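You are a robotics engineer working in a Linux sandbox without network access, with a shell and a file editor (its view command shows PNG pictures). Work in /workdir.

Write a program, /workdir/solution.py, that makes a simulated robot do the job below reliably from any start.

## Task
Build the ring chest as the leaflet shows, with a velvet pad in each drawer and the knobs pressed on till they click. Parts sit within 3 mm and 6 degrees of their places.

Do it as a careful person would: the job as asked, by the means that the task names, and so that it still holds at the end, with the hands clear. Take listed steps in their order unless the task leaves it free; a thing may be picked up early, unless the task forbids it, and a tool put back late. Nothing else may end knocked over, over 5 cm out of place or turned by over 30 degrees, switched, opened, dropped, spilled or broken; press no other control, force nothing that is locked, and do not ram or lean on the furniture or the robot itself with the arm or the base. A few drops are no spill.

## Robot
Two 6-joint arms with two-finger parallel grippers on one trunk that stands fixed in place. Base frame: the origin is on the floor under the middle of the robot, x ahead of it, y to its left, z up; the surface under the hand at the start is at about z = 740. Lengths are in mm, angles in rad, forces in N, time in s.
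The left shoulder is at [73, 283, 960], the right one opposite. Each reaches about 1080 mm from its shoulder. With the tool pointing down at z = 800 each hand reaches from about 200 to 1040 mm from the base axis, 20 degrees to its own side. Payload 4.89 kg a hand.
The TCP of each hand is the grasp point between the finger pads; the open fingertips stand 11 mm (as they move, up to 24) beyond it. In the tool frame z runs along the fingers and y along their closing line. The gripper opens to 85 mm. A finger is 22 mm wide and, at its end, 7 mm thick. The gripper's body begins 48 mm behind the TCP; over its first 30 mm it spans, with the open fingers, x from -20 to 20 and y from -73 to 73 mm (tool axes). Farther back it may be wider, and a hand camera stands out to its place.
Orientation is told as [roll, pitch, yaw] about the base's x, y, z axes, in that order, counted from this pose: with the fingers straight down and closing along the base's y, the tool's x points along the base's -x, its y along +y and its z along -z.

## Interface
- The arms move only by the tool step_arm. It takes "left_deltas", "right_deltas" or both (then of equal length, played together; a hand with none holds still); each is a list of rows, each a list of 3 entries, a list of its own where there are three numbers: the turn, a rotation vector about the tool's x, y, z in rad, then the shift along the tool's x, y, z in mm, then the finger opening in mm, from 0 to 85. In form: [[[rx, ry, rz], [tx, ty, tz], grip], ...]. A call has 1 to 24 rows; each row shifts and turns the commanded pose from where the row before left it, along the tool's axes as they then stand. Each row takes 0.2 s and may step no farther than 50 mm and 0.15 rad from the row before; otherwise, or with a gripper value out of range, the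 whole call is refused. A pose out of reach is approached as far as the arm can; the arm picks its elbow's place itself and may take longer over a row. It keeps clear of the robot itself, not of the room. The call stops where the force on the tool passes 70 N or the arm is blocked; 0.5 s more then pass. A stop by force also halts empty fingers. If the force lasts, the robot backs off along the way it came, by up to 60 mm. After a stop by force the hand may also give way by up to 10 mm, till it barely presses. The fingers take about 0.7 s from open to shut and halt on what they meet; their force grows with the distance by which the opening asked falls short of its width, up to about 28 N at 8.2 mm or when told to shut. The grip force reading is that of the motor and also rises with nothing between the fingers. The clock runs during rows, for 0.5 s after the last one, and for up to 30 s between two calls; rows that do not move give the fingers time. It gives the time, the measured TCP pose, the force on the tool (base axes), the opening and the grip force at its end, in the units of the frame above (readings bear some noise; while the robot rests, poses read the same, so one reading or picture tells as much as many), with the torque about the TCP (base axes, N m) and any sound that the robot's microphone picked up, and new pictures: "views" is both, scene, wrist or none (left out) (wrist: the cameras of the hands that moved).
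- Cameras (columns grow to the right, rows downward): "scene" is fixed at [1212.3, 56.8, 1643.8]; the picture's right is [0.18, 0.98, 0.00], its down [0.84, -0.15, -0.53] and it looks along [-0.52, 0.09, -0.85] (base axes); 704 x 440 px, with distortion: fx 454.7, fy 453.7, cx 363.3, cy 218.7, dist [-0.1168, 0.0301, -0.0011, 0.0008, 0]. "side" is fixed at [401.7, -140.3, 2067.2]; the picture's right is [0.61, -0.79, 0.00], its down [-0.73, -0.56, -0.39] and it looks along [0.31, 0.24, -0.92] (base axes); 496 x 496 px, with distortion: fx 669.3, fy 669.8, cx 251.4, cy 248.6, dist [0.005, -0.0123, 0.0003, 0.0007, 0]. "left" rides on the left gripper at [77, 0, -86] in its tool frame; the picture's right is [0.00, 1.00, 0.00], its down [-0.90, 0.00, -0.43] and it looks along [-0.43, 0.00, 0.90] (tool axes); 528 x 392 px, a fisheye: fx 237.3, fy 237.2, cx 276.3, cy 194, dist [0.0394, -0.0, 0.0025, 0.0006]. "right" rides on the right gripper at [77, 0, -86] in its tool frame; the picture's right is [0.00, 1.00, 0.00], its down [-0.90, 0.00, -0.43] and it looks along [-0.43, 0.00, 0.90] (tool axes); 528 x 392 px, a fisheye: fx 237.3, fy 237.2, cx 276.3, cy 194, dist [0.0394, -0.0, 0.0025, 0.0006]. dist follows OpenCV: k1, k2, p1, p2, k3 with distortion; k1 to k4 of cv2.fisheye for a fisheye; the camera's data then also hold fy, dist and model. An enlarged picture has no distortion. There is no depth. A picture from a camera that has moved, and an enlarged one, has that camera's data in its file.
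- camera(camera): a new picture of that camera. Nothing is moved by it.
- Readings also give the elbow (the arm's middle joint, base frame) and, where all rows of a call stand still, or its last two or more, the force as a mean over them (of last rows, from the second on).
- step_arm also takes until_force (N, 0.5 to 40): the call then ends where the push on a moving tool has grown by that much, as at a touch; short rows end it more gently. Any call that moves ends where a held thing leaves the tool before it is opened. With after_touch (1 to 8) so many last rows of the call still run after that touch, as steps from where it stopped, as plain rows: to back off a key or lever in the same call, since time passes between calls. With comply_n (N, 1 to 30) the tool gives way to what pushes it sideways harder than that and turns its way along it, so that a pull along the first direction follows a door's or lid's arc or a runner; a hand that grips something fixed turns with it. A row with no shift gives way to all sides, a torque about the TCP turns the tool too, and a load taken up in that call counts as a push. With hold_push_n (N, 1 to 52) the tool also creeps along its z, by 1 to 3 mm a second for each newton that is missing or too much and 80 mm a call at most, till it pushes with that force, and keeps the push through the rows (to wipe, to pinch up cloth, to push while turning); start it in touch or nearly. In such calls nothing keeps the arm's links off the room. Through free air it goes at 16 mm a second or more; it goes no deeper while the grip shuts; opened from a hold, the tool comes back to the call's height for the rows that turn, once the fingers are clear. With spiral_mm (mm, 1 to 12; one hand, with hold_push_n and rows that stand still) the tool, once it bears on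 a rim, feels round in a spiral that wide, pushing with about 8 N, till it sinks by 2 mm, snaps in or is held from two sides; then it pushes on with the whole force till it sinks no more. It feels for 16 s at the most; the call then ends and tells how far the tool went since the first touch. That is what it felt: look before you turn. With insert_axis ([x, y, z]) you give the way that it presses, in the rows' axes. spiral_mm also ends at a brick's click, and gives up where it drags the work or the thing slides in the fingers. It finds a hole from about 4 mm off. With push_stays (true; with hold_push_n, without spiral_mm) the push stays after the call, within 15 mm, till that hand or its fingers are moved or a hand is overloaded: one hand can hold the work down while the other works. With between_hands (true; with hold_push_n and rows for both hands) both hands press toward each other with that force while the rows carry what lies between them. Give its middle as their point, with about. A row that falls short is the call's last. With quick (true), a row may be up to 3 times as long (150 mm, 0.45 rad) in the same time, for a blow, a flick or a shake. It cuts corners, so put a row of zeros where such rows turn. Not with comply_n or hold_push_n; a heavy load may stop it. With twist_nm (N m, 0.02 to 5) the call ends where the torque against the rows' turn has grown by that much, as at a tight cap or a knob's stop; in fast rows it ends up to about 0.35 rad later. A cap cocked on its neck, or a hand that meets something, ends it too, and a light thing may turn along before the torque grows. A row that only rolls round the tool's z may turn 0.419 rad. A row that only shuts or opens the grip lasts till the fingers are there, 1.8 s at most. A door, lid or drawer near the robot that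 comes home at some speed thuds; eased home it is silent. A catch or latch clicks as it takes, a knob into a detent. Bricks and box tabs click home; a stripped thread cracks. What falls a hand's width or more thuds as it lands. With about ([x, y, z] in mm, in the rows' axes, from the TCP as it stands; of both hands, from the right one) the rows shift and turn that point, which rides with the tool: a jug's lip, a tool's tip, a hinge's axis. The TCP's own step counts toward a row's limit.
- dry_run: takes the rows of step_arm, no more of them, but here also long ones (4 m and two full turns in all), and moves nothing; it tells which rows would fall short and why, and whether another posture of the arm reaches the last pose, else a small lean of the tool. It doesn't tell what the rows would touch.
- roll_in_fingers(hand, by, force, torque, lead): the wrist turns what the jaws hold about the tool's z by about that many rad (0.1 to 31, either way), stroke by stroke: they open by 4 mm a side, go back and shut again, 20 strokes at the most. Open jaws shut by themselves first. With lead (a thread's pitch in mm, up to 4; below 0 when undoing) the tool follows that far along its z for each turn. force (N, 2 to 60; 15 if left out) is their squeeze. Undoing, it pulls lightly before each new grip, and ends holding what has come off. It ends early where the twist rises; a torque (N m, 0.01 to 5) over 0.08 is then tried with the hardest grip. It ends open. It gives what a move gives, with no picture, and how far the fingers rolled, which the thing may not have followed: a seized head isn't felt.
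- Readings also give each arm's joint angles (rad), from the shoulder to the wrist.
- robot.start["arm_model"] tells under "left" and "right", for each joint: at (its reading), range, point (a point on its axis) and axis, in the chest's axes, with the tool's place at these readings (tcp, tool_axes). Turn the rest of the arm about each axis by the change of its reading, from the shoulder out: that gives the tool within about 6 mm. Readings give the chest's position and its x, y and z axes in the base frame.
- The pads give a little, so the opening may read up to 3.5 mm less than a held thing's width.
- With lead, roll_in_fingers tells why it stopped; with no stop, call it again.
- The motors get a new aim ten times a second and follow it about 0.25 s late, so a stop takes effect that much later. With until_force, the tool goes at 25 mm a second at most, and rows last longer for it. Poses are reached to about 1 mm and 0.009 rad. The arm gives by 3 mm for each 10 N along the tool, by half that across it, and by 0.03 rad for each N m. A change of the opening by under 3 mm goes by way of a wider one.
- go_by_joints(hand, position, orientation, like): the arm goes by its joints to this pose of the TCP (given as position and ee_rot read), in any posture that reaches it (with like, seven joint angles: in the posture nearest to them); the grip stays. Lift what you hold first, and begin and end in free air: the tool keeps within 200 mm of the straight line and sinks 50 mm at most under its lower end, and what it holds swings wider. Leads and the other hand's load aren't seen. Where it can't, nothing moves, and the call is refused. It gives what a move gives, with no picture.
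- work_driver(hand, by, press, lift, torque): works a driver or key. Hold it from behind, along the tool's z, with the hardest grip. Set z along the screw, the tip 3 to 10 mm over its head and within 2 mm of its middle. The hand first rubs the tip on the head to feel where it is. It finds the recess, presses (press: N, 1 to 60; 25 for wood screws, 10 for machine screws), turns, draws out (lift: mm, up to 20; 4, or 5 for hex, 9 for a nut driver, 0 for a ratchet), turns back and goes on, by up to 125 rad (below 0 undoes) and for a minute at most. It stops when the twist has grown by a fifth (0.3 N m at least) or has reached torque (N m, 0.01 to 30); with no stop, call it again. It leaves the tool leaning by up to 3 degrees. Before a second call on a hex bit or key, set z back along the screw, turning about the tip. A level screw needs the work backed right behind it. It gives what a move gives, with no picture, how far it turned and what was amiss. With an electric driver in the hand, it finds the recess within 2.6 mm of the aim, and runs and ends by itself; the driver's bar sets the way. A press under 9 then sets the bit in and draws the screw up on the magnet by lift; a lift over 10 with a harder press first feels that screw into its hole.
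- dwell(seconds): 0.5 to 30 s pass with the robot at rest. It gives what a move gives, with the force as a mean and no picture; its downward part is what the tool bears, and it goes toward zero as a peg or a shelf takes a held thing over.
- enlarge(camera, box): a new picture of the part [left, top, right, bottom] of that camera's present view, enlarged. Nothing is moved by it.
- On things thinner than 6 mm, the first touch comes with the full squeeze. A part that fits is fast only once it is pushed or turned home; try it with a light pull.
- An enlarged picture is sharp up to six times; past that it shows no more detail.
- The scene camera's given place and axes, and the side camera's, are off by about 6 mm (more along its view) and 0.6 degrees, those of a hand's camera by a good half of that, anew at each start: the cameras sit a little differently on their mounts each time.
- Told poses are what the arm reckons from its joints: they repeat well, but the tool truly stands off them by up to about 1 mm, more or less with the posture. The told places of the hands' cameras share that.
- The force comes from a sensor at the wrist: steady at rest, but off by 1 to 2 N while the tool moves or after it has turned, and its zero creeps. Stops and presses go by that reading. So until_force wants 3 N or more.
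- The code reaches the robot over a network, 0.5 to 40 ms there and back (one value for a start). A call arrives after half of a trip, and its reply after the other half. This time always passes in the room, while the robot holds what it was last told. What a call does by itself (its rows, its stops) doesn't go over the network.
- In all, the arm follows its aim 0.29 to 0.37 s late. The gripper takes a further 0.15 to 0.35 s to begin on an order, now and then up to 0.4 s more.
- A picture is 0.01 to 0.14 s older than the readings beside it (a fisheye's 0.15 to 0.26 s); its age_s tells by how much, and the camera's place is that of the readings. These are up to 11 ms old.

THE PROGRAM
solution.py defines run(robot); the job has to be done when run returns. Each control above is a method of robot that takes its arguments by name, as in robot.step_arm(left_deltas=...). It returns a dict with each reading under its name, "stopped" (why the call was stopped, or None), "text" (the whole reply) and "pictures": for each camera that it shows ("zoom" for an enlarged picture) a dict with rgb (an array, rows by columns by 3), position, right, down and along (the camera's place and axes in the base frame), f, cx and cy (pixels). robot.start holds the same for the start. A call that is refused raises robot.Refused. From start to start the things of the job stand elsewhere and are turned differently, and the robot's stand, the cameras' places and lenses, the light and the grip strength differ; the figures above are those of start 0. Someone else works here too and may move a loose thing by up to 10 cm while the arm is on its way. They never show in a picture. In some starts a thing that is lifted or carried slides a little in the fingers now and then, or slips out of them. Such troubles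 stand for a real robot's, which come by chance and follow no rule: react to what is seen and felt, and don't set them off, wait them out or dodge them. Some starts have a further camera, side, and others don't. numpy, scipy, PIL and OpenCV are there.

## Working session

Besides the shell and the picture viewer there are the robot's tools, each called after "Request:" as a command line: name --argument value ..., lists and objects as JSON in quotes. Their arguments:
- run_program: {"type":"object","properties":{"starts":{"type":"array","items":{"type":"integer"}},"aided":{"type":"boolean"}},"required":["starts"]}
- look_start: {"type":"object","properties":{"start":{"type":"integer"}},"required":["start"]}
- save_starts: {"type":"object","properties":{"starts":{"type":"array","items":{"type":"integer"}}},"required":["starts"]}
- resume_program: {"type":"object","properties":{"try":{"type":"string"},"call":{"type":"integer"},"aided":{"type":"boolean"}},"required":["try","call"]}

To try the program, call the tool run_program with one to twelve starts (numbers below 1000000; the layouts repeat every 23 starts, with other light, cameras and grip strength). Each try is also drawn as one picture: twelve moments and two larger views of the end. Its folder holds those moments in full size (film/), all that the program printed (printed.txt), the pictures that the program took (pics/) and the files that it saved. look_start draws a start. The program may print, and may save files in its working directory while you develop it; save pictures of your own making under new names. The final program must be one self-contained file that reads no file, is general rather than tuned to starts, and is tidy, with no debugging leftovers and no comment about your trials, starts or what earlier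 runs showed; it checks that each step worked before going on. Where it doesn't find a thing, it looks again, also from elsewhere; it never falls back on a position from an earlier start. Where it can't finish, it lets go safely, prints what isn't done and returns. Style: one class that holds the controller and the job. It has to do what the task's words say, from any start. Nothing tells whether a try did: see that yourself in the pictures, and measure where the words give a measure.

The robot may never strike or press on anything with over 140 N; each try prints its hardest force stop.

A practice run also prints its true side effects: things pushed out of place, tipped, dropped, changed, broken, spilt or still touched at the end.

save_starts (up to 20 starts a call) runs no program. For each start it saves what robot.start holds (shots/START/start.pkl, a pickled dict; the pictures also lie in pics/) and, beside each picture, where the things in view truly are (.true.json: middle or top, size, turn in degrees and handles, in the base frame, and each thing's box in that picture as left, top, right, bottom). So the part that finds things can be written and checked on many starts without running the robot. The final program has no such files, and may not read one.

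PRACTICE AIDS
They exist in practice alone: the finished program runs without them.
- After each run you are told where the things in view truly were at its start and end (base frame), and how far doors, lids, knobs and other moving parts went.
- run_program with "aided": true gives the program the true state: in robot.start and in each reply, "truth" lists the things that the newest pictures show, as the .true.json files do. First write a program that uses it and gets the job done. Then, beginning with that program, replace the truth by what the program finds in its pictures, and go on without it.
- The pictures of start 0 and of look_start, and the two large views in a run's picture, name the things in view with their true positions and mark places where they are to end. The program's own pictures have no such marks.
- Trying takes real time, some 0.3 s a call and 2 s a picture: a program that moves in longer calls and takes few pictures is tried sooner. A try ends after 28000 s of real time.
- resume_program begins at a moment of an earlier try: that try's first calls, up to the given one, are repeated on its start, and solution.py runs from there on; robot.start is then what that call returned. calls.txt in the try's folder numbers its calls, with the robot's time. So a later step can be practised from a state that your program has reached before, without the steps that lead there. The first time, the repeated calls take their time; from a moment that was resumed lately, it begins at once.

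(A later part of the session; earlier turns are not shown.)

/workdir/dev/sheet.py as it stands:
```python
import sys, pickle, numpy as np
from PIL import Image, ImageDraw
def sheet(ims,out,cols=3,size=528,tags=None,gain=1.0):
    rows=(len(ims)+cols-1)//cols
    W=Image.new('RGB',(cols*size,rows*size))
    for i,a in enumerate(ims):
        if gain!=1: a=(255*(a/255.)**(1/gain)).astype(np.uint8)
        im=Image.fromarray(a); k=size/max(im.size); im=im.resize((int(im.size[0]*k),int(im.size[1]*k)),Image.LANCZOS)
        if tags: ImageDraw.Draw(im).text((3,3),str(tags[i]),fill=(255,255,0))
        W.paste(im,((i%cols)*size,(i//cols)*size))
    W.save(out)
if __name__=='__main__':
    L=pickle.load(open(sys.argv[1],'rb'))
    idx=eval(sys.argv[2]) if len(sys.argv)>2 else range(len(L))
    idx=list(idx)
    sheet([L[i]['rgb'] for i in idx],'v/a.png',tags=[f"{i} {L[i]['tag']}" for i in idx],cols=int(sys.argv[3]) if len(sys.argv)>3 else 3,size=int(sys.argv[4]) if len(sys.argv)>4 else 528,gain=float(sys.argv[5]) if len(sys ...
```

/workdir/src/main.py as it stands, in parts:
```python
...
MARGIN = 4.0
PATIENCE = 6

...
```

```bash
cd /workdir && sed -n 830,1300p src/main.py
```

```text
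        """How far the points lie inside the rim of the table that was seen."""
        return -(points[:, :2] @ self.table[:, :2].T + self.table[:, 2]).max(1)

    def spots(self, spacing):
        grid = lattice(500, 1050, -600, 600, spacing)[..., :2].reshape(-1, 2)
        return grid[self.inland(grid) > 55]

    # ------------------------------------------------------------------ seeing

    def look(self, hand, *blocks):
        """An enlarged picture of these blocks, or a wide one of the table."""
        pose = self.pose(hand)
        box = [141, 8, 411, 291]
        if blocks:
            lens = self.robot.start["pictures"][hand]
            corners = apply(swell(np.concatenate(blocks), 7), CUBE).reshape(-1, 3)
            rays = apply(inv(pose @ self.mount[hand]), corners)
            flat = rays[:, :2] / rays[:, 2:]
            window = np.array([[x, y] for x in (flat[:, 0].min(), flat[:, 0].max())
                               for y in (flat[:, 1].min(), flat[:, 1].max())])
            angle = np.arctan(norm(window, axis=1, keepdims=True))
            pixels = unit(window) * angle * (1 + 0.04 * angle ** 2) * lens["f"] + [lens["cx"], lens["cy"]]
            pixels = np.clip(pixels, 0, lens["rgb"].shape[1::-1])
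            box = [*np.floor(pixels.min(0)), *np.ceil(pixels.max(0))]
        picture = self.robot.enlarge(camera=hand, box=[int(edge) for edge in box])["pictures"]["zoom"]
        screens = swell(pose @ self.gripper(self.reading[hand + "_gripper_width"])[:-1], 1)
        return dict(picture, hand=hand, pose=pose, screens=screens)

    def camera(self, view):
        return view["pose"] @ self.mount[view["hand"]]

    def project(self, view, points):
        rays = apply(inv(self.camera(view)), np.reshape(points, (-1, 3)))
        pixels = view["f"] * rays[:, :2] / np.maximum(rays[:, 2:], 1) + [view["cx"], view["cy"]]
        return pixels.reshape(np.shape(points)[:-1] + (2,))

    def sample(self, view, image, points, outside=0.0):
        """The image's values where these points are seen."""
        column, row = np.moveaxis(self.project(view, points).round().astype(int), -1, 0)
        inside = (column >= 0) & (column < image.shape[1]) & (row >= 0) & (row < image.shape[0])
        return np.where(inside, image[row * inside, column * inside], outside)

    def paint(self, view, corners, value):
        outline = self.project(view, corners).clip(-1e4, 1e4).round().astype(np.int32)
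        cv2.fillConvexPoly(view["open"], cv2.convexHull(outline), value)

    def cover(self, view, blocks):
        """Marks the pixels of these blocks as explained."""
        for corners in apply(blocks, CUBE):
            self.paint(view, corners, 0)

    def survey(self):
        """Finds the table, the leaflet and every loose part; looks from more places for any missing."""
        views = []
        for stands in ({"left": [(790, 190, 8), (790, 430, 8)], "right": [(790, -40, 8), (790, -280, 8)]},
                       {"left": [(680, 120, 0), (850, 300, 0), (780, 560, 0)],
                        "right": [(680, -60, 0), (850, -180, 0), (780, -480, 0)]}):
            for hand in SIDES:
                self.park(OTHER[hand])
                for x, y, tilt in stands[hand]:
                    self.travel(hand, frame(x, y, 1030 if tilt else 990, tilt=tilt), 85)
                    views.append(self.look(hand))
            if self.interpret(views):
                break

    def interpret(self, views):
        """Finds the parts in these views, and tells whether all are there."""
        for view in views:
            self.classify(view)
        self.find_table(views)
        self.find_leaflet(views)
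        self.parts = {}
        self.filled = set(self.shelved)
        missing = self.find_parts(views, "case", 1)
        for colour in SLOTS:
            if colour not in self.shelved:
                missing += self.find_parts(views, colour, 1)
        self.lined &= self.filled
        missing += self.find_parts(views, "pad", len(SLOTS) - len(self.filled))
        missing += self.find_parts(views, "knob", len(SLOTS) - len(self.knobbed))
        return not missing

    def classify(self, view):
        """Sorts the pixels by their colour against the table's."""
        smooth = cv2.GaussianBlur(view["rgb"].astype(np.float32), (0, 0), 0.8) + 4
        ground = lattice(680, 1000, -150, 150, 10) + [0, view["pose"][1, 3], self.level[view["hand"]]]
        table = [np.nanmedian(self.sample(view, smooth[..., k], ground, np.nan)) for k in range(3)]
        shade = np.log(smooth / table)
        red, blue, light = shade[..., 0] - shade[..., 1], shade[..., 2] - shade[..., 1], shade.mean(2)
        cream = (red - blue > 0.07) & (blue < -0.04) & (blue > -0.3) & (red < 0.16) & (light > -0.9)
        view["light"] = light
        view["colours"] = colours = {
            "case": (blue > 0.18) & (blue - red > 0.25),
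            "green": (red < -0.11) & (blue < 0.06),
            "cream": cv2.dilate(cv2.erode(np.uint8(cream), np.ones((3, 3))), np.ones((7, 7))) > 0,
            "pink": (red > 0.15) & (blue > -0.07),
            "pad": (light < -0.6) & (abs(red) < 0.15) & (abs(blue - 0.05) < 0.15),
            "knob": (blue < -0.25) & (red > -0.05)}
        view["solid"] = np.any([*colours.values(), light < -0.7], 0)

    def find_table(self, views):
        grid = lattice(450, 1100, -700, 700, 10)
        bare = np.any([self.sample(view, ~view["solid"], grid + [0, 0, self.level[view["hand"]]])
                       for view in views[:4]], 0).astype(np.uint8)
        _, labels, sizes, _ = cv2.connectedComponentsWithStats(cv2.erode(bare, np.ones((2, 2))))
        cells = grid[labels == 1 + sizes[1:, cv2.CC_STAT_AREA].argmax()]
        hull = ConvexHull(cells[:, :2])
        self.table = hull.equations
        for view in views:
            view["open"] = np.zeros(view["light"].shape, np.uint8)
            rim = cells[hull.vertices] + [0, 0, self.level[view["hand"]]]
            self.paint(view, np.vstack([rim, rim + [0, 0, 10]]), 1)
            self.cover(view, view["screens"][:-1])

    def find_leaflet(self, views):
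        """Finds the leaflet by its foot: a long straight step from the table to white paper."""
        grid = lattice(900, 1250, -700, 700, 3)[:, ::3]
        best = 0.3, None
        for heading in range(-30, 31):
            turned = frame(1075, 0, 0, heading) @ frame(-1075)
            step = 0
            for view in views:
                light = np.where(view["solid"], np.nan, view["light"])
                seen = self.sample(view, light, apply(turned, grid) + [0, 0, self.level[view["hand"]]], np.nan)
                step = np.fmax(step, np.clip((seen[3:] - seen[:-3] - 0.08) / 0.15, 0, 1))
            score = cv2.blur(step, (47, 1), borderType=cv2.BORDER_CONSTANT)
            if score.max() > best[0]:
                x, y, _ = grid[np.unravel_index(score.argmax(), score.shape)]
                best = score.max(), turned @ frame(x, y, min(self.level.values()))
        if best[1] is not None:
            self.leaflet = best[1] @ frame(tilt=-30) @ block(-5, 150, -235, 235, -10, 330)[None]
        for view in views:
            self.cover(view, self.leaflet)

    def find_parts(self, views, colour, count):
        """Finds the parts of one colour, the plainest first. Gives how many are missing."""
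        kind = self.kind(colour)
        headings = {"case": range(0, 180, 6), "knob": [0]}.get(kind, range(-90, 90, 6))
        for number in range(count):
            finds = [(*find, view) for view in views
                     for find in self.silhouettes(view, colour, frame(heading=headings))]
            score, pose, view = max(finds, key=lambda find: find[0], default=(0, None, None))
            if score < 0.45:
                return count - number
            name = f"{kind} {number}" if kind in ("pad", "knob") else colour
            self.parts[name] = self.oriented(kind, pose, view)
            self.scores[name] = score
            if kind == "drawer":
                floor = apply(self.parts[name], lattice(-25, 26, -10, 11, 5) + [0, 0, 20])
                if self.sample(view, view["colours"]["pad"], floor).mean() > 0.5:
                    self.filled.add(colour)
            for view in views:
                self.cover(view, swell(self.bulk(name), 8 if kind == "knob" else 4))
        return 0

    def silhouettes(self, view, colour, rests):
        """Yields, for each patch of the colour, the best score and pose of the part's silhouette.

        The rests are the poses to try, for a part at the origin.
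        """
        solids = SOLIDS[self.kind(colour)]
        middle = np.vstack(solids).mean(0)
        own = view["colours"][colour] & (view["open"] > 0)
        mixed = colour == "case" or colour in SLOTS
        evidence = np.where(own | (view["solid"] & mixed), 1, view["solid"] - 1.0) * view["open"]
        evidence, own = np.pad(np.float32(evidence), 300), np.pad(np.uint8(own), 300)
        _, _, patches, centres = cv2.connectedComponentsWithStats(own)
        for (left, top, width, height, area), centre in zip(patches[1:], centres[1:]):
            best = 0, None
            for rest in rests:
                place = self.ground(view, centre - 300, apply(rest, middle[None])[0, 2])
                pose = frame(*(place - apply(rest, middle[None])[0])) @ rest
                outlines = [self.project(view, apply(pose, corners)) + 300 for corners in solids]
                corner = np.vstack(outlines).min(0).astype(int) - 5
                size = np.vstack(outlines).max(0).astype(int) + 6 - corner
                if size.max() > 500 or not 0.1 < area / (size - 10).prod() < 3:
                    break
                shape = np.zeros(size[::-1], np.float32)
                for outline in outlines:
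                    outline = outline - 0.7 * unit(outline - centre) - corner
                    cv2.fillConvexPoly(shape, cv2.convexHull(np.int32(outline * 16)), 1, shift=4)
                low = np.maximum(np.minimum(corner, [left, top]) - size // 4, 0)
                high = np.maximum(corner + size, [left + width, top + height]) + size // 4
                fits = cv2.matchTemplate(evidence[low[1]:high[1], low[0]:high[0]], shape, cv2.TM_CCORR)
                _, total, _, at = cv2.minMaxLoc(fits)
                x, y = low + at
                rim = cv2.dilate(shape, np.ones((11, 11))) > cv2.dilate(shape, np.ones((5, 5)))
                window = own[y:y + size[1], x:x + size[0]]
                score = total / shape.sum() - 0.6 * window[rim].mean()
                score *= min(window[shape > 0].mean() / 0.3, 1)
                if score > best[0]:
                    moved = self.ground(view, centre - 300 + low + at - corner, place[2] - self.level[view["hand"]])
                    best = score, frame(*(moved - place)) @ pose
            yield best

    def ground(self, view, pixel, height):
        """The point seen at this pixel, if it is so high over the table."""
        camera = self.camera(view)
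        ray = camera[:3, :3] @ [pixel[0] - view["cx"], pixel[1] - view["cy"], view["f"]]
        return camera[:3, 3] + ray * (self.level[view["hand"]] + height - camera[2, 3]) / ray[2]

    def oriented(self, kind, pose, view):
        """Refines a rough find. The case's front is where the longer line of its label is."""
        if kind == "case":
            letters = lattice(-4, 5, 14, 24, 1).reshape(-1, 3)
            letters = np.vstack([letters, letters * [1, -1, 1]]) + [0, 0, LID_TOP]
            poses = pose @ frame(heading=[0, 90, 180, 270])
            poses = np.array([self.fit(kind, each, view, ON_TABLE, 5)[0] for each in poses])
            front, back = (self.sample(view, view["light"], apply(poses, letters + [x, 0, 0])).mean(1)
                           for x in (-10.5, 6))
            return poses[(front - back).argmax()]
        return self.fit(kind, pose, view, ON_TABLE, 4)[0]

    def calibrate(self):
        """Finds how each camera really sits, and the table's height, from views round one part."""
        for hand in sorted(set(SIDES) - self.calibrated):
            self.park(OTHER[hand])
            names = sorted((name for name in self.parts if self.kind(name) in ("pad", "drawer")),
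                           key=lambda name: norm(self.parts[name][:3, 3] - self.base[hand]) + 200 * (name == "cream"))
            for name in names:
                middle = self.parts[name][:3, 3] + [0, 0, 12]
                reach = middle - self.base[hand]
                heading = np.degrees(np.arctan2(reach[1], reach[0])) + np.array([-70, 0, 70, 0])
                stands = frame(*middle, heading, np.array([10, 32, 10, -12])) @ frame(0, 0, 90)
                if self.is_clear(hand, stands, 85, margin=15):
                    break
            else:
                raise RuntimeError(f"the {hand} hand has no part to look at")
            views = []
            for stand in stands:
                self.travel(hand, stand, 85)
                views.append(self.look(hand, swell(self.bulk(name), 8)))
            self.solve_mount(hand, name, views)
            self.calibrated.add(hand)
            if len(self.calibrated) == len(SIDES):
                self.survey()

    def solve_mount(self, hand, name, views):
        kind, told = self.kind(name), self.mount[hand]
        corners = np.vstack(SOLIDS[kind])[::3]
        seen = []
        for view in views:
            pose, match = self.fit(kind, self.parts[name], view, LOOSE, 14, self.screens(name))
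            if match < 0.4:
                raise RuntimeError(f"the {name} isn't where it was seen")
            rays = apply(inv(self.camera(view)) @ pose, corners)
            seen.append(rays[:, :2] / rays[:, 2:])

        def misfit(values):
            camera, part = told @ twist(values[:6]), frame(*values[6:])
            rays = apply(inv(np.array([view["pose"] for view in views]) @ camera) @ part, corners)
            return 180 * (rays[..., :2] / rays[..., 2:] - seen).ravel()

        answer = least_squares(misfit, np.r_[np.zeros(6), coordinates(self.parts[name])[:4]], x_scale="jac")
        self.rms = answer.fun.std()
        if answer.fun.std() > 0.4:
            raise RuntimeError(f"the {hand} camera's views don't agree")
        self.mount[hand], self.level[hand] = told @ twist(answer.x[:6]), answer.x[8]

    def solids(self, name):
        """The convex pieces of a part, with what has been fitted to its front."""
        pieces = list(SOLIDS[self.kind(name)])
        if name in self.knobbed:
            pieces += [apply(KNOB_SEAT, piece) for piece in SOLIDS["knob"]]
        if name == "case":
            pieces += [apply(SLOTS[colour], piece) for colour in SLOTS if colour in self.closed
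                       for piece in self.solids(colour)]
        return pieces

    def screens(self, name):
        """The blocks of everything that may hide this part."""
        blocks = [self.others(name)] + [self.load(hand) for hand in self.held]
        if self.holding_case:
            blocks.append(self.pose(OTHER[self.worker]) @ self.gripper(30))
        if name == "case":
            blocks.append(self.parts[name] @ block(-40, 34, -28.8, 28.8, 7, 105)[None])
            blocks += [self.parts[name] @ SLOTS[colour] @ block(-45, 0, -29, 29, 0, 30)[None]
                       for colour in self.shelved - self.closed]
        if name in self.filled:
            blocks.append(self.parts[name] @ PAD_SEAT @ BULK["pad"])
        return swell(np.concatenate(blocks), 1.5)

    def locate(self, name, view, freedom=ON_TABLE):
        """Measures a standing part's pose in a close view."""
        guess = self.parts[name].copy()
        guess[2, 3] = self.level[view["hand"]] - SINK * self.holding_case * (name == "case")
        if self.kind(name) == "knob":
            freedom = freedom * [1, 1, 1e-5, 1, 1, 1]
        pose, match = self.fit(name, guess, view, freedom, 4, self.screens(name))
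        if match < 0.4:
            raise RuntimeError(f"the {name} isn't where it was seen")
        self.parts[name] = pose
        return pose

    @staticmethod
    def edge_model(solids):
        """Points along the edges of convex solids, with the faces that meet there."""
        rows, planes = [], []
        for number, corners in enumerate(solids):
            hull = ConvexHull(corners)
            planes.append(np.unique(hull.equations.round(5), axis=0))
            for face, neighbours in enumerate(hull.neighbors):
                for opposite, neighbour in enumerate(neighbours):
                    normals = hull.equations[[face, neighbour], :3]
                    a, b = corners[np.delete(hull.simplices[face], opposite)]
                    if neighbour < face or normals[0] @ normals[1] > 0.9999:
                        continue
                    if len(corners) == 24 and norm(b - a) < 2.5:
                        continue
                    count = max(1, int(norm(b - a) / 1.5))
                    rows += [(a + (b - a) * (k + 0.5) / count, unit(b - a), normals, number) for k in range(count)]
        points, tangents, normals, owners = map(np.array, zip(*rows))
        return dict(points=points, tangents=tangents, normals=normals, owners=owners, planes=planes)

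    def visible_edges(self, kind, pose, view, screens):
        """The points and tangents of the edges that a view shows of a part so placed."""
        solids = self.solids(kind)
        key = np.vstack(solids).tobytes()
        if key not in self.edges:
            self.edges[key] = self.edge_model(solids)
        model = self.edges[key]
        eye = self.camera(view)[:3, 3]
        points, normals = model["points"], model["normals"]
        rays = unit(apply(inv(pose), eye[None]) - points)
        facing = (normals @ rays[:, :, None])[..., 0] > 0
        outline = facing[:, 0] != facing[:, 1]
        sharp = (normals[:, 0] * normals[:, 1]).sum(1) < 0.95
        keep = np.nonzero(outline | (sharp & facing[:, 0]))[0]
        for number, planes in enumerate(model["planes"]):
            slope = rays[keep] @ planes[:, :3].T + 1e-12
            distance = -(points[keep] @ planes[:, :3].T + planes[:, 3] - 0.05) / slope
            enter = np.where(slope < 0, distance, -np.inf).max(1)
            leave = np.where(slope > 0, distance, np.inf).min(1)
            keep = keep[(enter >= leave) | (leave < 0.3) | (model["owners"][keep] == number)]
        placed = apply(pose, points[keep])
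        shown = ~hidden(eye, placed, np.concatenate([view["screens"], np.reshape(screens, (-1, 4, 4))]))
        shown &= placed[:, 2] > self.level[view["hand"]] + 1.2
        pixels = self.project(view, placed)
        shown &= ((pixels > 4) & (pixels < np.array(view["rgb"].shape[1::-1]) - 5)).all(1)
        return placed[shown], model["tangents"][keep][shown] @ pose[:3, :3].T, outline[keep][shown]

    def scan_edges(self, view, points, tangents, pivot, reach):
        """Measures how steep the picture is across each edge, up to reach pixels to each side.

        Also gives how far each edge moves across itself as the part moves about the pivot.
        """
        pixels = self.project(view, points)
        along = unit(self.project(view, points + 0.1 * tangents) - pixels)
        normals = along[:, ::-1] * [-1, 1]
        offsets = np.arange(-2 * reach - 2, 2 * reach + 3) / 2
        image = cv2.GaussianBlur(view["rgb"].astype(np.float32), (0, 0), 0.8)
        profile = 0
        for shift in range(-2, 3):
            places = (pixels + shift * along)[:, None] + offsets[:, None] * normals[:, None]
            profile += cv2.remap(image, places.astype(np.float32), None, cv2.INTER_LINEAR,
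                                 borderMode=cv2.BORDER_REPLICATE) / 5
        steepness = norm(profile[:, 3:-1] - profile[:, 1:-3], axis=2)
        camera = self.camera(view)
        rays = apply(inv(camera), points)
        push = np.c_[normals, -(normals * rays[:, :2]).sum(1) / rays[:, 2]] * view["f"] / rays[:, 2:]
        push = push @ camera[:3, :3].T @ pivot[:3, :3]
        return steepness, np.c_[np.cross(apply(inv(pivot), points), push), push]

    def fit(self, kind, pose, view, freedom, reach, screens=(), pivot=None):
        """Fits a part's edges to a view, from up to reach mm away.

        The freedom is counted in the pivot's axes. Gives the pose and the share of its
        outline that lies on edges of the picture.
        """
        fits = [self.fit_within(kind, pose, view, freedom, reach / 2.5 ** k, screens, pivot)
                for k in range(3) if reach / 2.5 ** k > 0.9]
        return max(fits, key=lambda fit: fit[1])

    def fit_within(self, kind, pose, view, freedom, reach, screens, pivot):
        pivot = frame(*pose[:3, 3]) if pivot is None else pivot
        moved, match = np.zeros(6), 0.0
        for stage, span in enumerate((reach, 0.7, 0.5, 0.4, 0.3, 0.3)):
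            points, tangents, outline = self.visible_edges(kind, pose, view, screens)
            if outline.sum() < 12:
                return pose, 0.0
            scale = view["f"] / norm(points.mean(0) - self.camera(view)[:3, 3])
            pixels = max(span * scale, 1.5)
            steepness, slopes = self.scan_edges(view, points, tangents, pivot, int(1.5 * pixels) + 1)
            if stage == 0:
                change = self.search(steepness, slopes, np.array(freedom), pixels)
            else:
                offsets, weights = self.peaks(steepness, pixels)
                match = np.mean(((weights > 0.1) & (abs(offsets) < pixels))[outline])
                prior, change = np.array(freedom) ** -2.0, np.zeros(6)
                for _ in range(5):
                    trust = weights / (1 + (3 * (offsets - slopes @ change) / pixels) ** 2) / pixels
                    change = np.linalg.solve(slopes.T * trust @ slopes + np.diag(prior),
                                             slopes.T * trust @ offsets - prior * moved)
            moved += change
            pose = pivot @ twist(change) @ inv(pivot) @ pose
        return pose, match

    @staticmethod
    def search(steepness, slopes, freedom, reach):
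        """The motion that lays most edges on steps of the picture, found by narrowing trials."""
        some = np.linspace(0, len(slopes) - 1, min(len(slopes), 300)).astype(int)
        response, slopes = np.clip((steepness[some] - 2) / 20, 0, 1), slopes[some]
        middle = response.shape[1] // 2
        spread = np.minimum(freedom, 0.35 * reach / np.sqrt((slopes ** 2).mean(0) + 1e-9))
        dice = np.random.default_rng(0)
        best = np.zeros((1, 6))
        for share in (1, 0.5, 0.25, 0.12, 0.06, 0.03):
            trials = np.vstack([best, dice.choice(best, 2500) + dice.normal(size=(2500, 6)) * spread * share])
            blurred = gaussian_filter1d(response, max(0.25 * share * reach, 1), axis=1)
            columns = (2 * trials @ slopes.T + middle).round().astype(int).clip(0, 2 * middle)
            merit = blurred[np.arange(len(slopes)), columns].mean(1)
            merit *= np.exp(-0.01 * ((trials / freedom) ** 2).sum(1))
            best = trials[np.argsort(-merit)[:40]]
        return best[0]

    @staticmethod
    def peaks(steepness, reach):
        """For each edge, the offset in pixels of the plainest step near it, and a weight."""
        before, peak, after = steepness[:, :-2], steepness[:, 1:-1], steepness[:, 2:]
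        offsets = (np.arange(peak.shape[1]) - peak.shape[1] // 2) / 2
        merit = peak * ((peak > before) & (peak >= after)) * np.exp(-0.5 * (offsets / (0.6 * reach)) ** 2)
        best = np.arange(len(peak)), merit.argmax(1)
        bend = np.minimum(before[best] - 2 * peak[best] + after[best], -1e-6)
        nudge = np.clip(0.25 * (before[best] - after[best]) / bend, -0.5, 0.5)
        return offsets[best[1]] + nudge, np.clip((peak[best] - 1.5) / 15, 0, 1) * (merit[best] > 0)


def run(robot):
    ChestBuilder(robot).run()
```

```bash
cd /workdir && cat dev/wrap.py dev/mk.sh dev/rep.py dev/ed.py; ls runs | tail -20; ls
```

```text
import pickle, time, traceback, copy
np.set_printoptions(precision=2, suppress=True, linewidth=200)
class Spy:
    def __init__(s, r): s.r=r; s.start=r.start; s.Refused=r.Refused; s.n=0; s.t=0
    def __getattr__(s, k):
        f=getattr(s.r,k)
        def g(**a):
            rep=f(**a); s.n+=1; s.t=rep.get('t',s.t)
            odd=[l for l in rep['text'].split('\n') if l and not l.startswith(('t:','left_','right_','chest','1.','picture','left joints','right joints')) and 'cx and cy' not in l]
            odd=[l for l in odd if 'changed by as much as was asked' not in l]
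            if odd: print(f'   #{s.n} t={s.t}',k,'STOP' if rep['stopped'] else '',' | '.join(odd)[:400])
            return rep
        return g
class Dev(ChestBuilder):
    def __init__(s, r):
        s.scores={}; s.states={}; s.moves=[]; s.skip=False; s.views=[]; s.fits=[]; s.quiet=False; super().__init__(Spy(r))
    def say(s,*a): print(f'#{s.robot.n} t={s.robot.t}',*a)
    def look(s,*a,**k):
        v=super().look(*a,**k); v['id']=len(s.views); s.views.append({**v,'rgb':cv2.imencode('.png',v['rgb'])[1]}); return v
    def interpret(s,views):
        s.quiet=True; ok=super().interpret(views); s.quiet=False
        s.say('survey',[v['id'] for v in views][::len(views)-1],' '.join(f"{n.replace(' ','')}({c[0]:.0f},{c[1]:.0f},{c[3]:.0f})" for n,p in s.parts.items() for c in [coordinates(p)]),'min %.2f'%min(s.scores[n] for n in s.parts),s.filled-s.shelved or '')
        s.fits.append(dict(survey=[v['id'] for v in views],parts=dict(s.parts),mount=dict(s.mount),level=dict(s.level),filled=set(s.filled),shelved=set(s.shelved),knobbed=set(s.knobbed)))
        return ok
    def fit(s,kind,pose,view,*a,**k):
        m=dict(s.mount); out=super().fit(kind,pose,view,*a,**k); views=[view]
        if not s.quiet:
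            d=inv(pose)@out[0]; s.say(f'  fit{len(s.fits)}',kind,[v['id'] for v in views],'match %.2f'%out[1],'d',d[:3,3],np.degrees(turn_of(d)))
            s.fits.append(dict(kind=kind,pose=pose,views=[v['id'] for v in views],a=a,k=k,out=out,mount0=m,closed=set(s.closed),knobbed=set(s.knobbed),mount=dict(s.mount),level=dict(s.level)))
        return out
    def standing_out(s,c,v):
        s.quiet=True
        try: p=super().standing_out(c,v)
        finally: s.quiet=False
        home=s.parts['case']@SLOTS[c]; s.fit(c,home@frame(-p),v,IN_SLOT,1,s.insides(),home); s.say('  proud %.1f'%p); return p
    def solve_mount(s,h,n,v):
        m=s.mount[h]; super().solve_mount(h,n,v); d=inv(m)@s.mount[h]; s.say('  mount',s.mount[h][:3,3],d[:3,3],np.degrees(turn_of(d)),'level %.2f rms %.3f'%(s.level[h],s.rms))
    def take_step(s):
        s.states[s.robot.n]=copy.deepcopy({k:v for k,v in s.__dict__.items() if k not in ('robot','views','fits','states','edges','t0','moves')})
        s.say('=====',s.steps_left()[0][0],round(time.time()-s.t0)); super().take_step()
    def survey(s):
        if s.skip: s.skip=False
        else: super().survey()
    def move(s,h,c,*a,**k):
        st=s.aim[h]; rec=dict(n=s.robot.n,hand=h,start=st,corners=c,held=dict(s.held),parts=dict(s.parts),op0=s.opening[h]); s.moves.append(rec)
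        r=super().move(h,c,*a,**k); rec.update(op=s.opening[h],end=s.pose(h),force=r[h+'_force'])
        if 'until_force' in k: s.say('   touch',h,'short',(inv(c[-1])@s.pose(h))[:3,3],'F',r[h+'_force'],bool(r['stopped']),r[OTHER[h]+'_force'] if s.holding_case else '')
        return r
    def pick(s,h,n,p,g):
        s.say('pick',h,n,coordinates(p@g)); super().pick(h,n,p,g); s.say('    lifted, width',s.reading[h+'_gripper_width'])
    def put_down(s,h,p,*a,**k): s.say('put',h,coordinates(p)); return super().put_down(h,p,*a,**k)
    def settle(s,h,goal,back,*a,**k):
        n=s.robot.n; super().settle(h,goal,back,*a,**k); e=inv(goal)@s.pose(h)@s.held[h][1]; s.say('  settled',s.robot.n-n,e[:3,3],np.degrees(turn_of(e)))
def run(robot):
    if robot.start['t']>0:
        L=pickle.load(open('/workdir/runs/%s/log.pkl'%RESUME[0],'rb')); now=robot.start; robot.start=L['start']
        d=Dev(robot); d.__dict__.update(L['states'][RESUME[1]]); d.skip=True; d.robot.n=RESUME[1]
    else: d=Dev(robot)
    d.t0=time.time()
    try: d.run()
    except Exception: print(traceback.format_exc())
    pickle.dump(dict(views=d.views,fits=d.fits,states=d.states,moves=d.moves,start=robot.start),open('log.pkl','wb'))
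    print(' '*3000)
    print('END',len(d.lined),len(d.closed),len(d.knobbed),round(time.time()-d.t0))
cat /workdir/src/main.py /workdir/dev/wrap.py $1 > /workdir/solution.py
import sys,pickle; sys.path[:0]=['src','dev']
from main import *
from show import draw,classes
from sheet import sheet
np.set_printoptions(precision=2,suppress=True,linewidth=160)
class R: Refused=ZeroDivisionError
def openrun(d):
    import glob
    d=glob.glob(f'runs/{d}')[0]; L=pickle.load(open(d+'/log.pkl','rb'))
    for v in L['views']: v['rgb']=cv2.imdecode(v['rgb'],1)
    r=R(); r.start=pickle.load(open('shots/0/start.pkl','rb')); b=ChestBuilder(r); b.scores={}
    return b,L['views'],L['fits']
def screens_of(f):
    return f['a'][2] if len(f['a'])>2 else f['k'].get('screens',())
def refit(b,V,f):
    b.closed=f.get('closed',set()); b.knobbed=f.get('knobbed',set()); b.mount=dict(f['mount0']); b.level=dict(f['level']); return b.fit(f['kind'],f['pose'],V[f['views'][0]],*f['a'],**f['k'])
if __name__=='__main__':
    b,V,F=openrun(sys.argv[1]); ims=[]; tags=[]; args=sys.argv[2:]; again='re' in args
    up=2
    for a in args:
        if a=='re': continue
        if a[0]=='v': ims.append((255*(V[int(a[1:])]['rgb']/255.)**.75).astype(np.uint8)); tags.append(a); continue
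        f=F[int(a)]; b.mount=dict(f['mount']); b.level=dict(f['level']); out=f['out']; b.closed=f.get('closed',set()); b.knobbed=f.get('knobbed',set())
        if again: out=refit(b,V,f); print(a,out[1],(inv(f['out'][0])@out[0])[:3,3])
        for i in f['views']: ims.append(draw(b,V[i],f['kind'],out[0],screens=screens_of(f),up=up)); tags.append(f"fit{a} v{i} {out[1]:.2f}")
    n=len(ims); sheet(ims,'v/a.png',min(n,2 if n<5 else 3 if n<10 else 4),{1:1056,2:800,3:700,4:700}.get(n,528 if n<10 else 400),tags)
class Ed:
    def __init__(s,f='/workdir/src/main.py'): s.f=f; s.s=open(f).read()
    def rep(s,a,b):
        assert a in s.s,a
        s.s=s.s.replace(a,b)
    def cut(s,a,b,new):
        i=s.s.index(a); j=s.s.index(b,i); s.s=s.s[:i]+new+s.s[j:]
    def save(s): open(s.f,'w').write(s.s)
010_start12
010_start13
010_start14
010_start15
010_start16
010_start17
010_start18
010_start19
010_start20
010_start21
010_start22
010_start7
011_start1
012_start8
013_start8
014_start8
015_start8
016_start8
017_start8
018_start8
dev
dump.py
pics
runs
shots
solution.py
src
start0
v
```

```bash
cd /workdir && sed -i 's/^PATIENCE = 6/PATIENCE = 10/' src/main.py && sh dev/mk.sh && python3 -c "import solution"
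```

```text
(no output)
```

Request:
run_program --starts '[8,10,1,0,2,3]'

```text
start 8: the program ran to its end; ended at 1102 s after 493 calls; force stops 0; side effects: none; picture: runs/019_start8/film.png
truly, at the start (base frame, mm): ring chest case middle [790.0, 179.0, 796.0], turned -117.0 degrees; ring drawer middle [728.0, 328.0, 755.0], turned -96.0 degrees; velvet ring pad middle [702.0, -166.0, 751.0], turned -12.0 degrees; ring drawer middle [701.0, 441.0, 755.0], turned -70.0 degrees; velvet ring pad middle [850.0, -167.0, 751.0], turned -95.0 degrees; ring drawer middle [941.0, 288.0, 755.0], turned -98.0 degrees; velvet ring pad middle [887.0, 32.0, 751.0], turned -76.0 degrees; brass drawer knob middle [878.0, 221.0, 748.0], turned 27.0 degrees; brass drawer knob middle [632.0, -45.0, 748.0], turned 92.0 degrees; brass drawer knob middle [903.0, 163.0, 748.0], turned 83.0 degrees
truly, at the end (base frame, mm): ring chest case middle [803.0, 173.0, 796.0], turned -117.0 degrees; ring drawer middle [796.0, 177.0, 761.0], turned -117.0 degrees; velvet ring pad middle [799.0, 175.0, 794.0], turned -116.0 degrees; ring drawer middle [796.0, 177.0, 795.0], turned -117.0 degrees; velvet ring pad middle [799.0, 176.0, 829.0], turned -117.0 degrees; ring drawer middle [796.0, 177.0, 830.0], turned -117.0 degrees; velvet ring pad middle [799.0, 176.0, 760.0], turned -116.0 degrees; brass drawer knob middle [756.0, 197.0, 761.0], turned -117.0 degrees; brass drawer knob middle [757.0, 197.0, 830.0], turned -117.0 degrees; brass drawer knob middle [757.0, 197.0, 795.0], turned -117.0 degrees
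                                                                                                                                                                                                                                                                                                                                                                                                                                                                                                                                                                                                                                                                                                                                                                                                                                                                                                                                                                                                                                                                                                                                                                                                                                                                                                                                                                                                                                                                                                                                                                                                                                                                                                                                                                                                                                                                                                                                                                                                                                                                                                                                                                                                                                                                                                                                                                                                                                                                                                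                                                                                    
END 3 3 3 1501

start 10: the program ran to its end; ended at 934 s after 407 calls; force stops 0; side effects: none; picture: runs/019_start10/film.png
truly, at the start (base frame, mm): ring chest case middle [809.0, -191.0, 796.0], turned -163.0 degrees; ring drawer middle [682.0, 114.0, 755.0], turned -100.0 degrees; velvet ring pad middle [921.0, -253.0, 751.0], turned 173.0 degrees; ring drawer middle [818.0, 364.0, 755.0], turned -98.0 degrees; velvet ring pad middle [671.0, -227.0, 751.0], turned -75.0 degrees; ring drawer middle [942.0, 279.0, 755.0], turned -94.0 degrees; velvet ring pad middle [898.0, -33.0, 751.0], turned 86.0 degrees; brass drawer knob middle [757.0, 141.0, 748.0], turned 132.0 degrees; brass drawer knob middle [761.0, -40.0, 748.0], turned 54.0 degrees; brass drawer knob middle [932.0, -102.0, 748.0], turned -174.0 degrees
truly, at the end (base frame, mm): ring chest case middle [809.0, -204.0, 796.0], turned -166.0 degrees; ring drawer middle [806.0, -197.0, 761.0], turned -166.0 degrees; velvet ring pad middle [807.0, -200.0, 829.0], turned -166.0 degrees; ring drawer middle [807.0, -197.0, 795.0], turned -166.0 degrees; velvet ring pad middle [807.0, -200.0, 794.0], turned -166.0 degrees; ring drawer middle [806.0, -197.0, 830.0], turned -166.0 degrees; velvet ring pad middle [808.0, -200.0, 760.0], turned 13.0 degrees; brass drawer knob middle [796.0, -154.0, 830.0], turned 14.0 degrees; brass drawer knob middle [797.0, -154.0, 795.0], turned -166.0 degrees; brass drawer knob middle [796.0, -154.0, 761.0], turned 14.0 degrees
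                                                                                                                                                                                                                                                                                                                                                                                                                                                                                                                                                                                                                                                                                                                                                                                                                                                                                                                                                                                                                                                                                                                                                                                                                                                                                                                                                                                                                                                                                                                                                                                                                                                                                                                                                                                                                                                                                                                                                                                                                                                                                                                                                                                                                                                                                                                                                                                                                                                                                                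                                                                                    
END 3 3 3 1216

start 1: the program ran to its end; ended at 1168 s after 520 calls; force stops 0; side effects: none; picture: runs/019_start1/film.png
truly, at the start (base frame, mm): ring chest case middle [892.0, 157.0, 796.0], turned -70.0 degrees; ring drawer middle [720.0, 341.0, 755.0], turned -98.0 degrees; velvet ring pad middle [739.0, -205.0, 751.0], turned -67.0 degrees; ring drawer middle [854.0, 477.0, 755.0], turned -72.0 degrees; velvet ring pad middle [715.0, 98.0, 751.0], turned 60.0 degrees; ring drawer middle [905.0, 275.0, 755.0], turned -120.0 degrees; velvet ring pad middle [854.0, -140.0, 751.0], turned 60.0 degrees; brass drawer knob middle [791.0, 174.0, 748.0], turned 42.0 degrees; brass drawer knob middle [788.0, 8.0, 748.0], turned -64.0 degrees; brass drawer knob middle [709.0, -22.0, 748.0], turned 53.0 degrees
truly, at the end (base frame, mm): ring chest case middle [911.0, 32.0, 796.0], turned -137.0 degrees; ring drawer middle [906.0, 37.0, 761.0], turned -137.0 degrees; velvet ring pad middle [908.0, 35.0, 829.0], turned -137.0 degrees; ring drawer middle [906.0, 37.0, 795.0], turned -137.0 degrees; velvet ring pad middle [908.0, 35.0, 760.0], turned 43.0 degrees; ring drawer middle [906.0, 37.0, 830.0], turned -137.0 degrees; velvet ring pad middle [908.0, 35.0, 794.0], turned 43.0 degrees; brass drawer knob middle [876.0, 69.0, 795.0], turned -137.0 degrees; brass drawer knob middle [876.0, 69.0, 761.0], turned 43.0 degrees; brass drawer knob middle [876.0, 70.0, 830.0], turned -137.0 degrees
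                                                                                                                                                                                                                                                                                                                                                                                                                                                                                                                                                                                                                                                                                                                                                                                                                                                                                                                                                                                                                                                                                                                                                                                                                                                                                                                                                                                                                                                                                                                                                                                                                                                                                                                                                                                                                                                                                                                                                                                                                                                                                                                                                                                                                                                                                                                                                                                                                                                                                                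                                                                                    
END 3 3 3 1573

start 0: the program ran to its end; ended at 1042 s after 476 calls; force stops 0; side effects: none; picture: runs/019_start0/film.png
truly, at the start (base frame, mm): ring chest case middle [856.0, 200.0, 796.0], turned -97.0 degrees; ring drawer middle [874.0, 354.0, 755.0], turned -123.0 degrees; velvet ring pad middle [788.0, -19.0, 751.0], turned -13.0 degrees; ring drawer middle [713.0, 536.0, 755.0], turned -85.0 degrees; velvet ring pad middle [676.0, 221.0, 751.0], turned 135.0 degrees; ring drawer middle [834.0, 479.0, 755.0], turned -97.0 degrees; velvet ring pad middle [966.0, -77.0, 751.0], turned 90.0 degrees; brass drawer knob middle [707.0, 299.0, 748.0], turned 171.0 degrees; brass drawer knob middle [881.0, 52.0, 748.0], turned 122.0 degrees; brass drawer knob middle [834.0, 111.0, 748.0], turned 30.0 degrees
truly, at the end (base frame, mm): ring chest case middle [788.0, 158.0, 796.0], turned -120.0 degrees; ring drawer middle [781.0, 162.0, 761.0], turned -120.0 degrees; velvet ring pad middle [784.0, 161.0, 794.0], turned -121.0 degrees; ring drawer middle [782.0, 163.0, 795.0], turned -120.0 degrees; velvet ring pad middle [783.0, 160.0, 760.0], turned 60.0 degrees; ring drawer middle [781.0, 161.0, 830.0], turned -120.0 degrees; velvet ring pad middle [784.0, 160.0, 829.0], turned 60.0 degrees; brass drawer knob middle [743.0, 184.0, 830.0], turned 60.0 degrees; brass drawer knob middle [744.0, 185.0, 795.0], turned -120.0 degrees; brass drawer knob middle [743.0, 184.0, 761.0], turned 59.0 degrees
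                                                                                                                                                                                                                                                                                                                                                                                                                                                                                                                                                                                                                                                                                                                                                                                                                                                                                                                                                                                                                                                                                                                                                                                                                                                                                                                                                                                                                                                                                                                                                                                                                                                                                                                                                                                                                                                                                                                                                                                                                                                                                                                                                                                                                                                                                                                                                                                                                                                                                                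                                                                                    
END 3 3 3 1362

start 2: the program ran to its end; ended at 493 s after 236 calls; force stops 0; side effects: none; picture: runs/019_start2/film.png
truly, at the start (base frame, mm): ring chest case middle [929.0, 216.0, 796.0], turned -96.0 degrees; ring drawer middle [815.0, 280.0, 755.0], turned -85.0 degrees; velvet ring pad middle [714.0, 169.0, 751.0], turned -27.0 degrees; ring drawer middle [700.0, 293.0, 755.0], turned -58.0 degrees; velvet ring pad middle [723.0, -234.0, 751.0], turned -34.0 degrees; ring drawer middle [948.0, 381.0, 755.0], turned -115.0 degrees; velvet ring pad middle [864.0, 7.0, 751.0], turned 136.0 degrees; brass drawer knob middle [779.0, 135.0, 748.0], turned -170.0 degrees; brass drawer knob middle [935.0, -174.0, 748.0], turned -36.0 degrees; brass drawer knob middle [792.0, 15.0, 748.0], turned -152.0 degrees
truly, at the end (base frame, mm): ring chest case middle [900.0, 135.0, 796.0], turned -100.0 degrees; ring drawer middle [815.0, 278.0, 755.0], turned -85.0 degrees; velvet ring pad middle [818.0, 278.0, 754.0], turned -85.0 degrees; ring drawer middle [700.0, 293.0, 755.0], turned -58.0 degrees; velvet ring pad middle [723.0, -234.0, 751.0], turned -34.0 degrees; ring drawer middle [948.0, 381.0, 755.0], turned -115.0 degrees; velvet ring pad middle [864.0, 7.0, 751.0], turned 136.0 degrees; brass drawer knob middle [779.0, 135.0, 748.0], turned -170.0 degrees; brass drawer knob middle [935.0, -174.0, 748.0], turned -36.0 degrees; brass drawer knob middle [792.0, 15.0, 748.0], turned -152.0 degrees
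                                                                                                                                                                                                                                                                                                                                                                                                                                                                                                                                                                                                                                                                                                                                                                                                                                                                                                                                                                                                                                                                                                                                                                                                                                                                                                                                                                                                                                                                                                                                                                                                                                                                                                                                                                                                                                                                                                                                                                                                                                                                                                                                                                                                                                                                                                                                                                                                                                                                                                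                                                                                     
END 1 0 0 597

start 3: the program ran to its end; ended at 1131 s after 560 calls; force stops 0; side effects: none; picture: runs/019_start3/film.png
truly, at the start (base frame, mm): ring chest case middle [801.0, 233.0, 796.0], turned 138.0 degrees; ring drawer middle [696.0, 355.0, 755.0], turned -108.0 degrees; velvet ring pad middle [954.0, -62.0, 751.0], turned -88.0 degrees; ring drawer middle [731.0, 449.0, 755.0], turned -93.0 degrees; velvet ring pad middle [761.0, 65.0, 751.0], turned 133.0 degrees; ring drawer middle [846.0, 401.0, 755.0], turned -113.0 degrees; velvet ring pad middle [796.0, -159.0, 751.0], turned -95.0 degrees; brass drawer knob middle [893.0, 192.0, 748.0], turned 62.0 degrees; brass drawer knob middle [699.0, -122.0, 748.0], turned -64.0 degrees; brass drawer knob middle [683.0, 19.0, 748.0], turned -179.0 degrees
truly, at the end (base frame, mm): ring chest case middle [816.0, 173.0, 796.0], turned -122.0 degrees; ring drawer middle [697.0, 356.0, 755.0], turned -108.0 degrees; velvet ring pad middle [954.0, -62.0, 751.0], turned -88.0 degrees; ring drawer middle [731.0, 449.0, 755.0], turned -93.0 degrees; velvet ring pad middle [700.0, 356.0, 754.0], turned 72.0 degrees; ring drawer middle [846.0, 401.0, 755.0], turned -113.0 degrees; velvet ring pad middle [796.0, -159.0, 751.0], turned -95.0 degrees; brass drawer knob middle [893.0, 192.0, 748.0], turned 62.0 degrees; brass drawer knob middle [699.0, -122.0, 748.0], turned -64.0 degrees; brass drawer knob middle [683.0, 19.0, 748.0], turned -179.0 degrees
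                                                                                                                                                                                                                                                                                                                                                                                                                                                                                                                                                                                                                                                                                                                                                                                                                                                                                                                                                                                                                                                                                                                                                                                                                                                                                                                                                                                                                                                                                                                                                                                                                                                                                                                                                                                                                                                                                                                                                                                                                                                                                                                                                                                                                                                                                                                                                                                                                                                                                                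                                                                                    
END 1 0 0 1523
```

```bash
cd /workdir; for s in 8 10 1 0 2 3; do echo "--- $s"; grep -E "Trouble|Not done|STOP|heard|=====|Error" runs/019_start$s/printed.txt | cut -c1-170 | grep -v "touched something\|the push" | head -60; done | head -220
```

```text
--- 8
#38 t=76.4 ===== the pad in the green drawer 104
#64 t=132.3 ===== the green drawer in the case 174
Trouble: the green drawer meets something on its way in
   #124 t=253.9 step_arm STOP stopped in row 5 (right hand): the held thing left the tool; the commanded pose is now the measured one
#140 t=288.3 ===== the green drawer in the case 441
#191 t=402.9 ===== the pad in the cream drawer 602
   #199 t=423.4 step_arm STOP stopped in row 9 (left hand): the held thing left the tool; the commanded pose is now the measured one
Trouble: the pad 1 slipped out of the fingers
#209 t=443.4 ===== the pad in the cream drawer 644
Trouble: the pad stopped 32 mm above the drawer's floor
Trouble: the left hand fell short of its goal
#249 t=536.7 ===== the pad in the cream drawer 752
#278 t=598.5 ===== the cream drawer in the case 825
#319 t=693.0 ===== the pad in the pink drawer 962
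#348 t=754.8 ===== the pink drawer in the case 1036
#385 t=837.3 ===== the knob on the green drawer 1150
   #410 t=902.6 step_arm STOP heard: snap
   #415 t=912.4 step_arm STOP stopped in row 3 (right hand): the held thing left the tool; the commanded pose is now the measured one
#427 t=939.3 ===== the knob on the cream drawer 1288
   #449 t=996.6 step_arm STOP heard: snap
#465 t=1029.5 ===== the knob on the pink drawer 1403
   #486 t=1084.3 step_arm STOP heard: snap
--- 10
#38 t=75.9 ===== the pad in the green drawer 93
#64 t=130.2 ===== the green drawer in the case 156
#105 t=224.7 ===== the pad in the cream drawer 292
#133 t=285.6 ===== the cream drawer in the case 374
#177 t=384.9 ===== the pad in the pink drawer 515
#214 t=468.7 ===== the pink drawer in the case 609
#253 t=559.0 ===== the knob on the green drawer 725
Trouble: the right hand fell short of its goal
#276 t=612.6 ===== the knob on the green drawer 787
Trouble: the right hand fell short of its goal
#299 t=666.1 ===== the knob on the green drawer 852
   #321 t=725.1 step_arm STOP heard: snap
#337 t=759.7 ===== the knob on the cream drawer 981
   #362 t=823.5 step_arm STOP heard: snap
#378 t=856.3 ===== the knob on the pink drawer 1113
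   #400 t=913.9 step_arm STOP heard: snap
--- 1
#38 t=76.8 ===== the pad in the green drawer 98
#79 t=163.3 ===== the green drawer in the case 206
Trouble: the green drawer meets something on its way in
   #145 t=296.6 step_arm STOP stopped in row 4 (right hand): the held thing left the tool; the commanded pose is now the measured one
#161 t=332.3 ===== the green drawer in the case 490
#197 t=415.1 ===== the pad in the cream drawer 596
Trouble: the cream isn't where it was seen
   #208 t=450.8 step_arm  heard: thud
   #209 t=451.9 step_arm STOP stopped in row 3 (left hand): the held thing left the tool; the commanded pose is now the measured one
Trouble: the pad 0 slipped out of the fingers
#219 t=469.4 ===== the pad in the cream drawer 655
#250 t=534.4 ===== the cream drawer in the case 730
Trouble: the lid wasn't felt under the fingers
#280 t=609.4 ===== the cream drawer in the case 820
#319 t=701.3 ===== the pad in the pink drawer 945
#345 t=757.0 ===== the pink drawer in the case 1017
#386 t=851.5 ===== the knob on the green drawer 1146
   #406 t=901.6 step_arm STOP heard: snap
   #411 t=910.0 step_arm STOP stopped in row 5 (right hand): the held thing left the tool; the commanded pose is now the measured one
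#423 t=936.5 ===== the knob on the cream drawer 1255
   #448 t=1001.3 step_arm STOP heard: snap
#464 t=1035.3 ===== the knob on the pink drawer 1379
   #486 t=1091.6 step_arm STOP heard: snap
Trouble: the pink drawer doesn't go home
   #504 t=1125.2 step_arm STOP stopped in row 3 (right hand): the held thing left the tool; the commanded pose is now the measured one
#516 t=1153.0 ===== the pink drawer in the case 1557
--- 0
#38 t=78.7 ===== the pad in the green drawer 104
#64 t=129.2 ===== the green drawer in the case 169
#116 t=237.9 ===== the pad in the cream drawer 325
Trouble: the fingers closed to 7 mm on the pad 0
#134 t=277.9 ===== the pad in the cream drawer 374
#162 t=337.5 ===== the cream drawer in the case 457
#202 t=426.7 ===== the pad in the pink drawer 581
#242 t=511.0 ===== the pink drawer in the case 675
#279 t=592.5 ===== the knob on the green drawer 784
Trouble: the knob 2 is out of reach
#292 t=620.7 ===== the knob on the green drawer 818
Trouble: the knob 1 is out of reach
#305 t=648.9 ===== the knob on the green drawer 849
Trouble: the knob 1 is out of reach
#318 t=677.0 ===== the knob on the green drawer 880
Trouble: the knob 0 is out of reach
#331 t=705.2 ===== the knob on the green drawer 914
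Trouble: the knob 2 is out of reach
#344 t=733.6 ===== the knob on the green drawer 949
Trouble: the knob 1 is out of reach
#357 t=761.5 ===== the knob on the green drawer 984
   #392 t=847.3 step_arm STOP heard: snap
#408 t=879.6 ===== the knob on the cream drawer 1142
   #431 t=937.7 step_arm STOP heard: snap
#447 t=970.4 ===== the knob on the pink drawer 1263
   #469 t=1024.6 step_arm STOP heard: snap
--- 2
#38 t=77.0 ===== the pad in the green drawer 104
#68 t=136.6 ===== the green drawer in the case 180
Trouble: the fingers closed to 69 mm on the case
#86 t=175.9 ===== the green drawer in the case 224
Trouble: a move was stopped: stopped in row 6 (left hand): the force on the tool changed by as much as was asked; the commanded pose now lies on the row's line, as far al
#101 t=209.7 ===== the green drawer in the case 267
Trouble: the fingers closed to 69 mm on the case
#119 t=246.8 ===== the green drawer in the case 316
Trouble: the fingers closed to 69 mm on the case
#137 t=284.1 ===== the green drawer in the case 363
Trouble: the fingers closed to 69 mm on the case
#155 t=321.5 ===== the green drawer in the case 411
Trouble: the fingers closed to 69 mm on the case
#173 t=358.5 ===== the green drawer in the case 458
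Trouble: the fingers closed to 69 mm on the case
#191 t=395.8 ===== the green drawer in the case 500
Trouble: the fingers closed to 69 mm on the case
#209 t=433.4 ===== the green drawer in the case 536
Trouble: the fingers closed to 69 mm on the case
#227 t=470.3 ===== the green drawer in the case 577
Trouble: the fingers closed to 69 mm on the case
Not done: the green drawer in the case
Not done: the pad in the cream drawer
Not done: the cream drawer in the case
Not done: the pad in the pink drawer
Not done: the pink drawer in the case
Not done: the knob on the green drawer
Not done: the knob on the cream drawer
Not done: the knob on the pink drawer
--- 3
#38 t=74.6 ===== the pad in the green drawer 92
Trouble: the pad doesn't lie flat in the green drawer
#67 t=133.1 ===== the pad in the green drawer 161
#80 t=159.1 ===== the green drawer in the case 190
Trouble: the fingers closed to 70 mm on the case
#98 t=198.1 ===== the green drawer in the case 234
Trouble: the case isn't where it was seen
#170 t=345.1 ===== the green drawer in the case 464
Trouble: the green drawer meets something on its way in
#246 t=498.5 ===== the green drawer in the case 677
Trouble: the green drawer meets something on its way in
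   #310 t=628.0 step_arm STOP stopped in row 3 (right hand): the held thing left the tool; the commanded pose is now the measured one
#326 t=661.3 ===== the green drawer in the case 908
Trouble: the fingers closed to 70 mm on the case
#344 t=697.5 ===== the green drawer in the case 948
Trouble: the fingers closed to 70 mm on the case
#362 t=734.4 ===== the green drawer in the case 987
Trouble: the green drawer meets something on its way in
#444 t=891.9 ===== the green drawer in the case 1200
   #477 t=961.2 step_arm STOP stopped in row 1 (right hand): the held thing left the tool; the commanded pose is now the measured one
Trouble: a move was stopped: stopped in row 1 (right hand): the held thing left the tool; the commanded pose is now the measured one
#493 t=994.7 ===== the green drawer in the case 1331
Trouble: the green drawer meets something on its way in
Not done: the green drawer in the case
Not done: the pad in the cream drawer
Not done: the cream drawer in the case
Not done: the pad in the pink drawer
Not done: the pink drawer in the case
Not done: the knob on the green drawer
Not done: the knob on the cream drawer
Not done: the knob on the pink drawer
```

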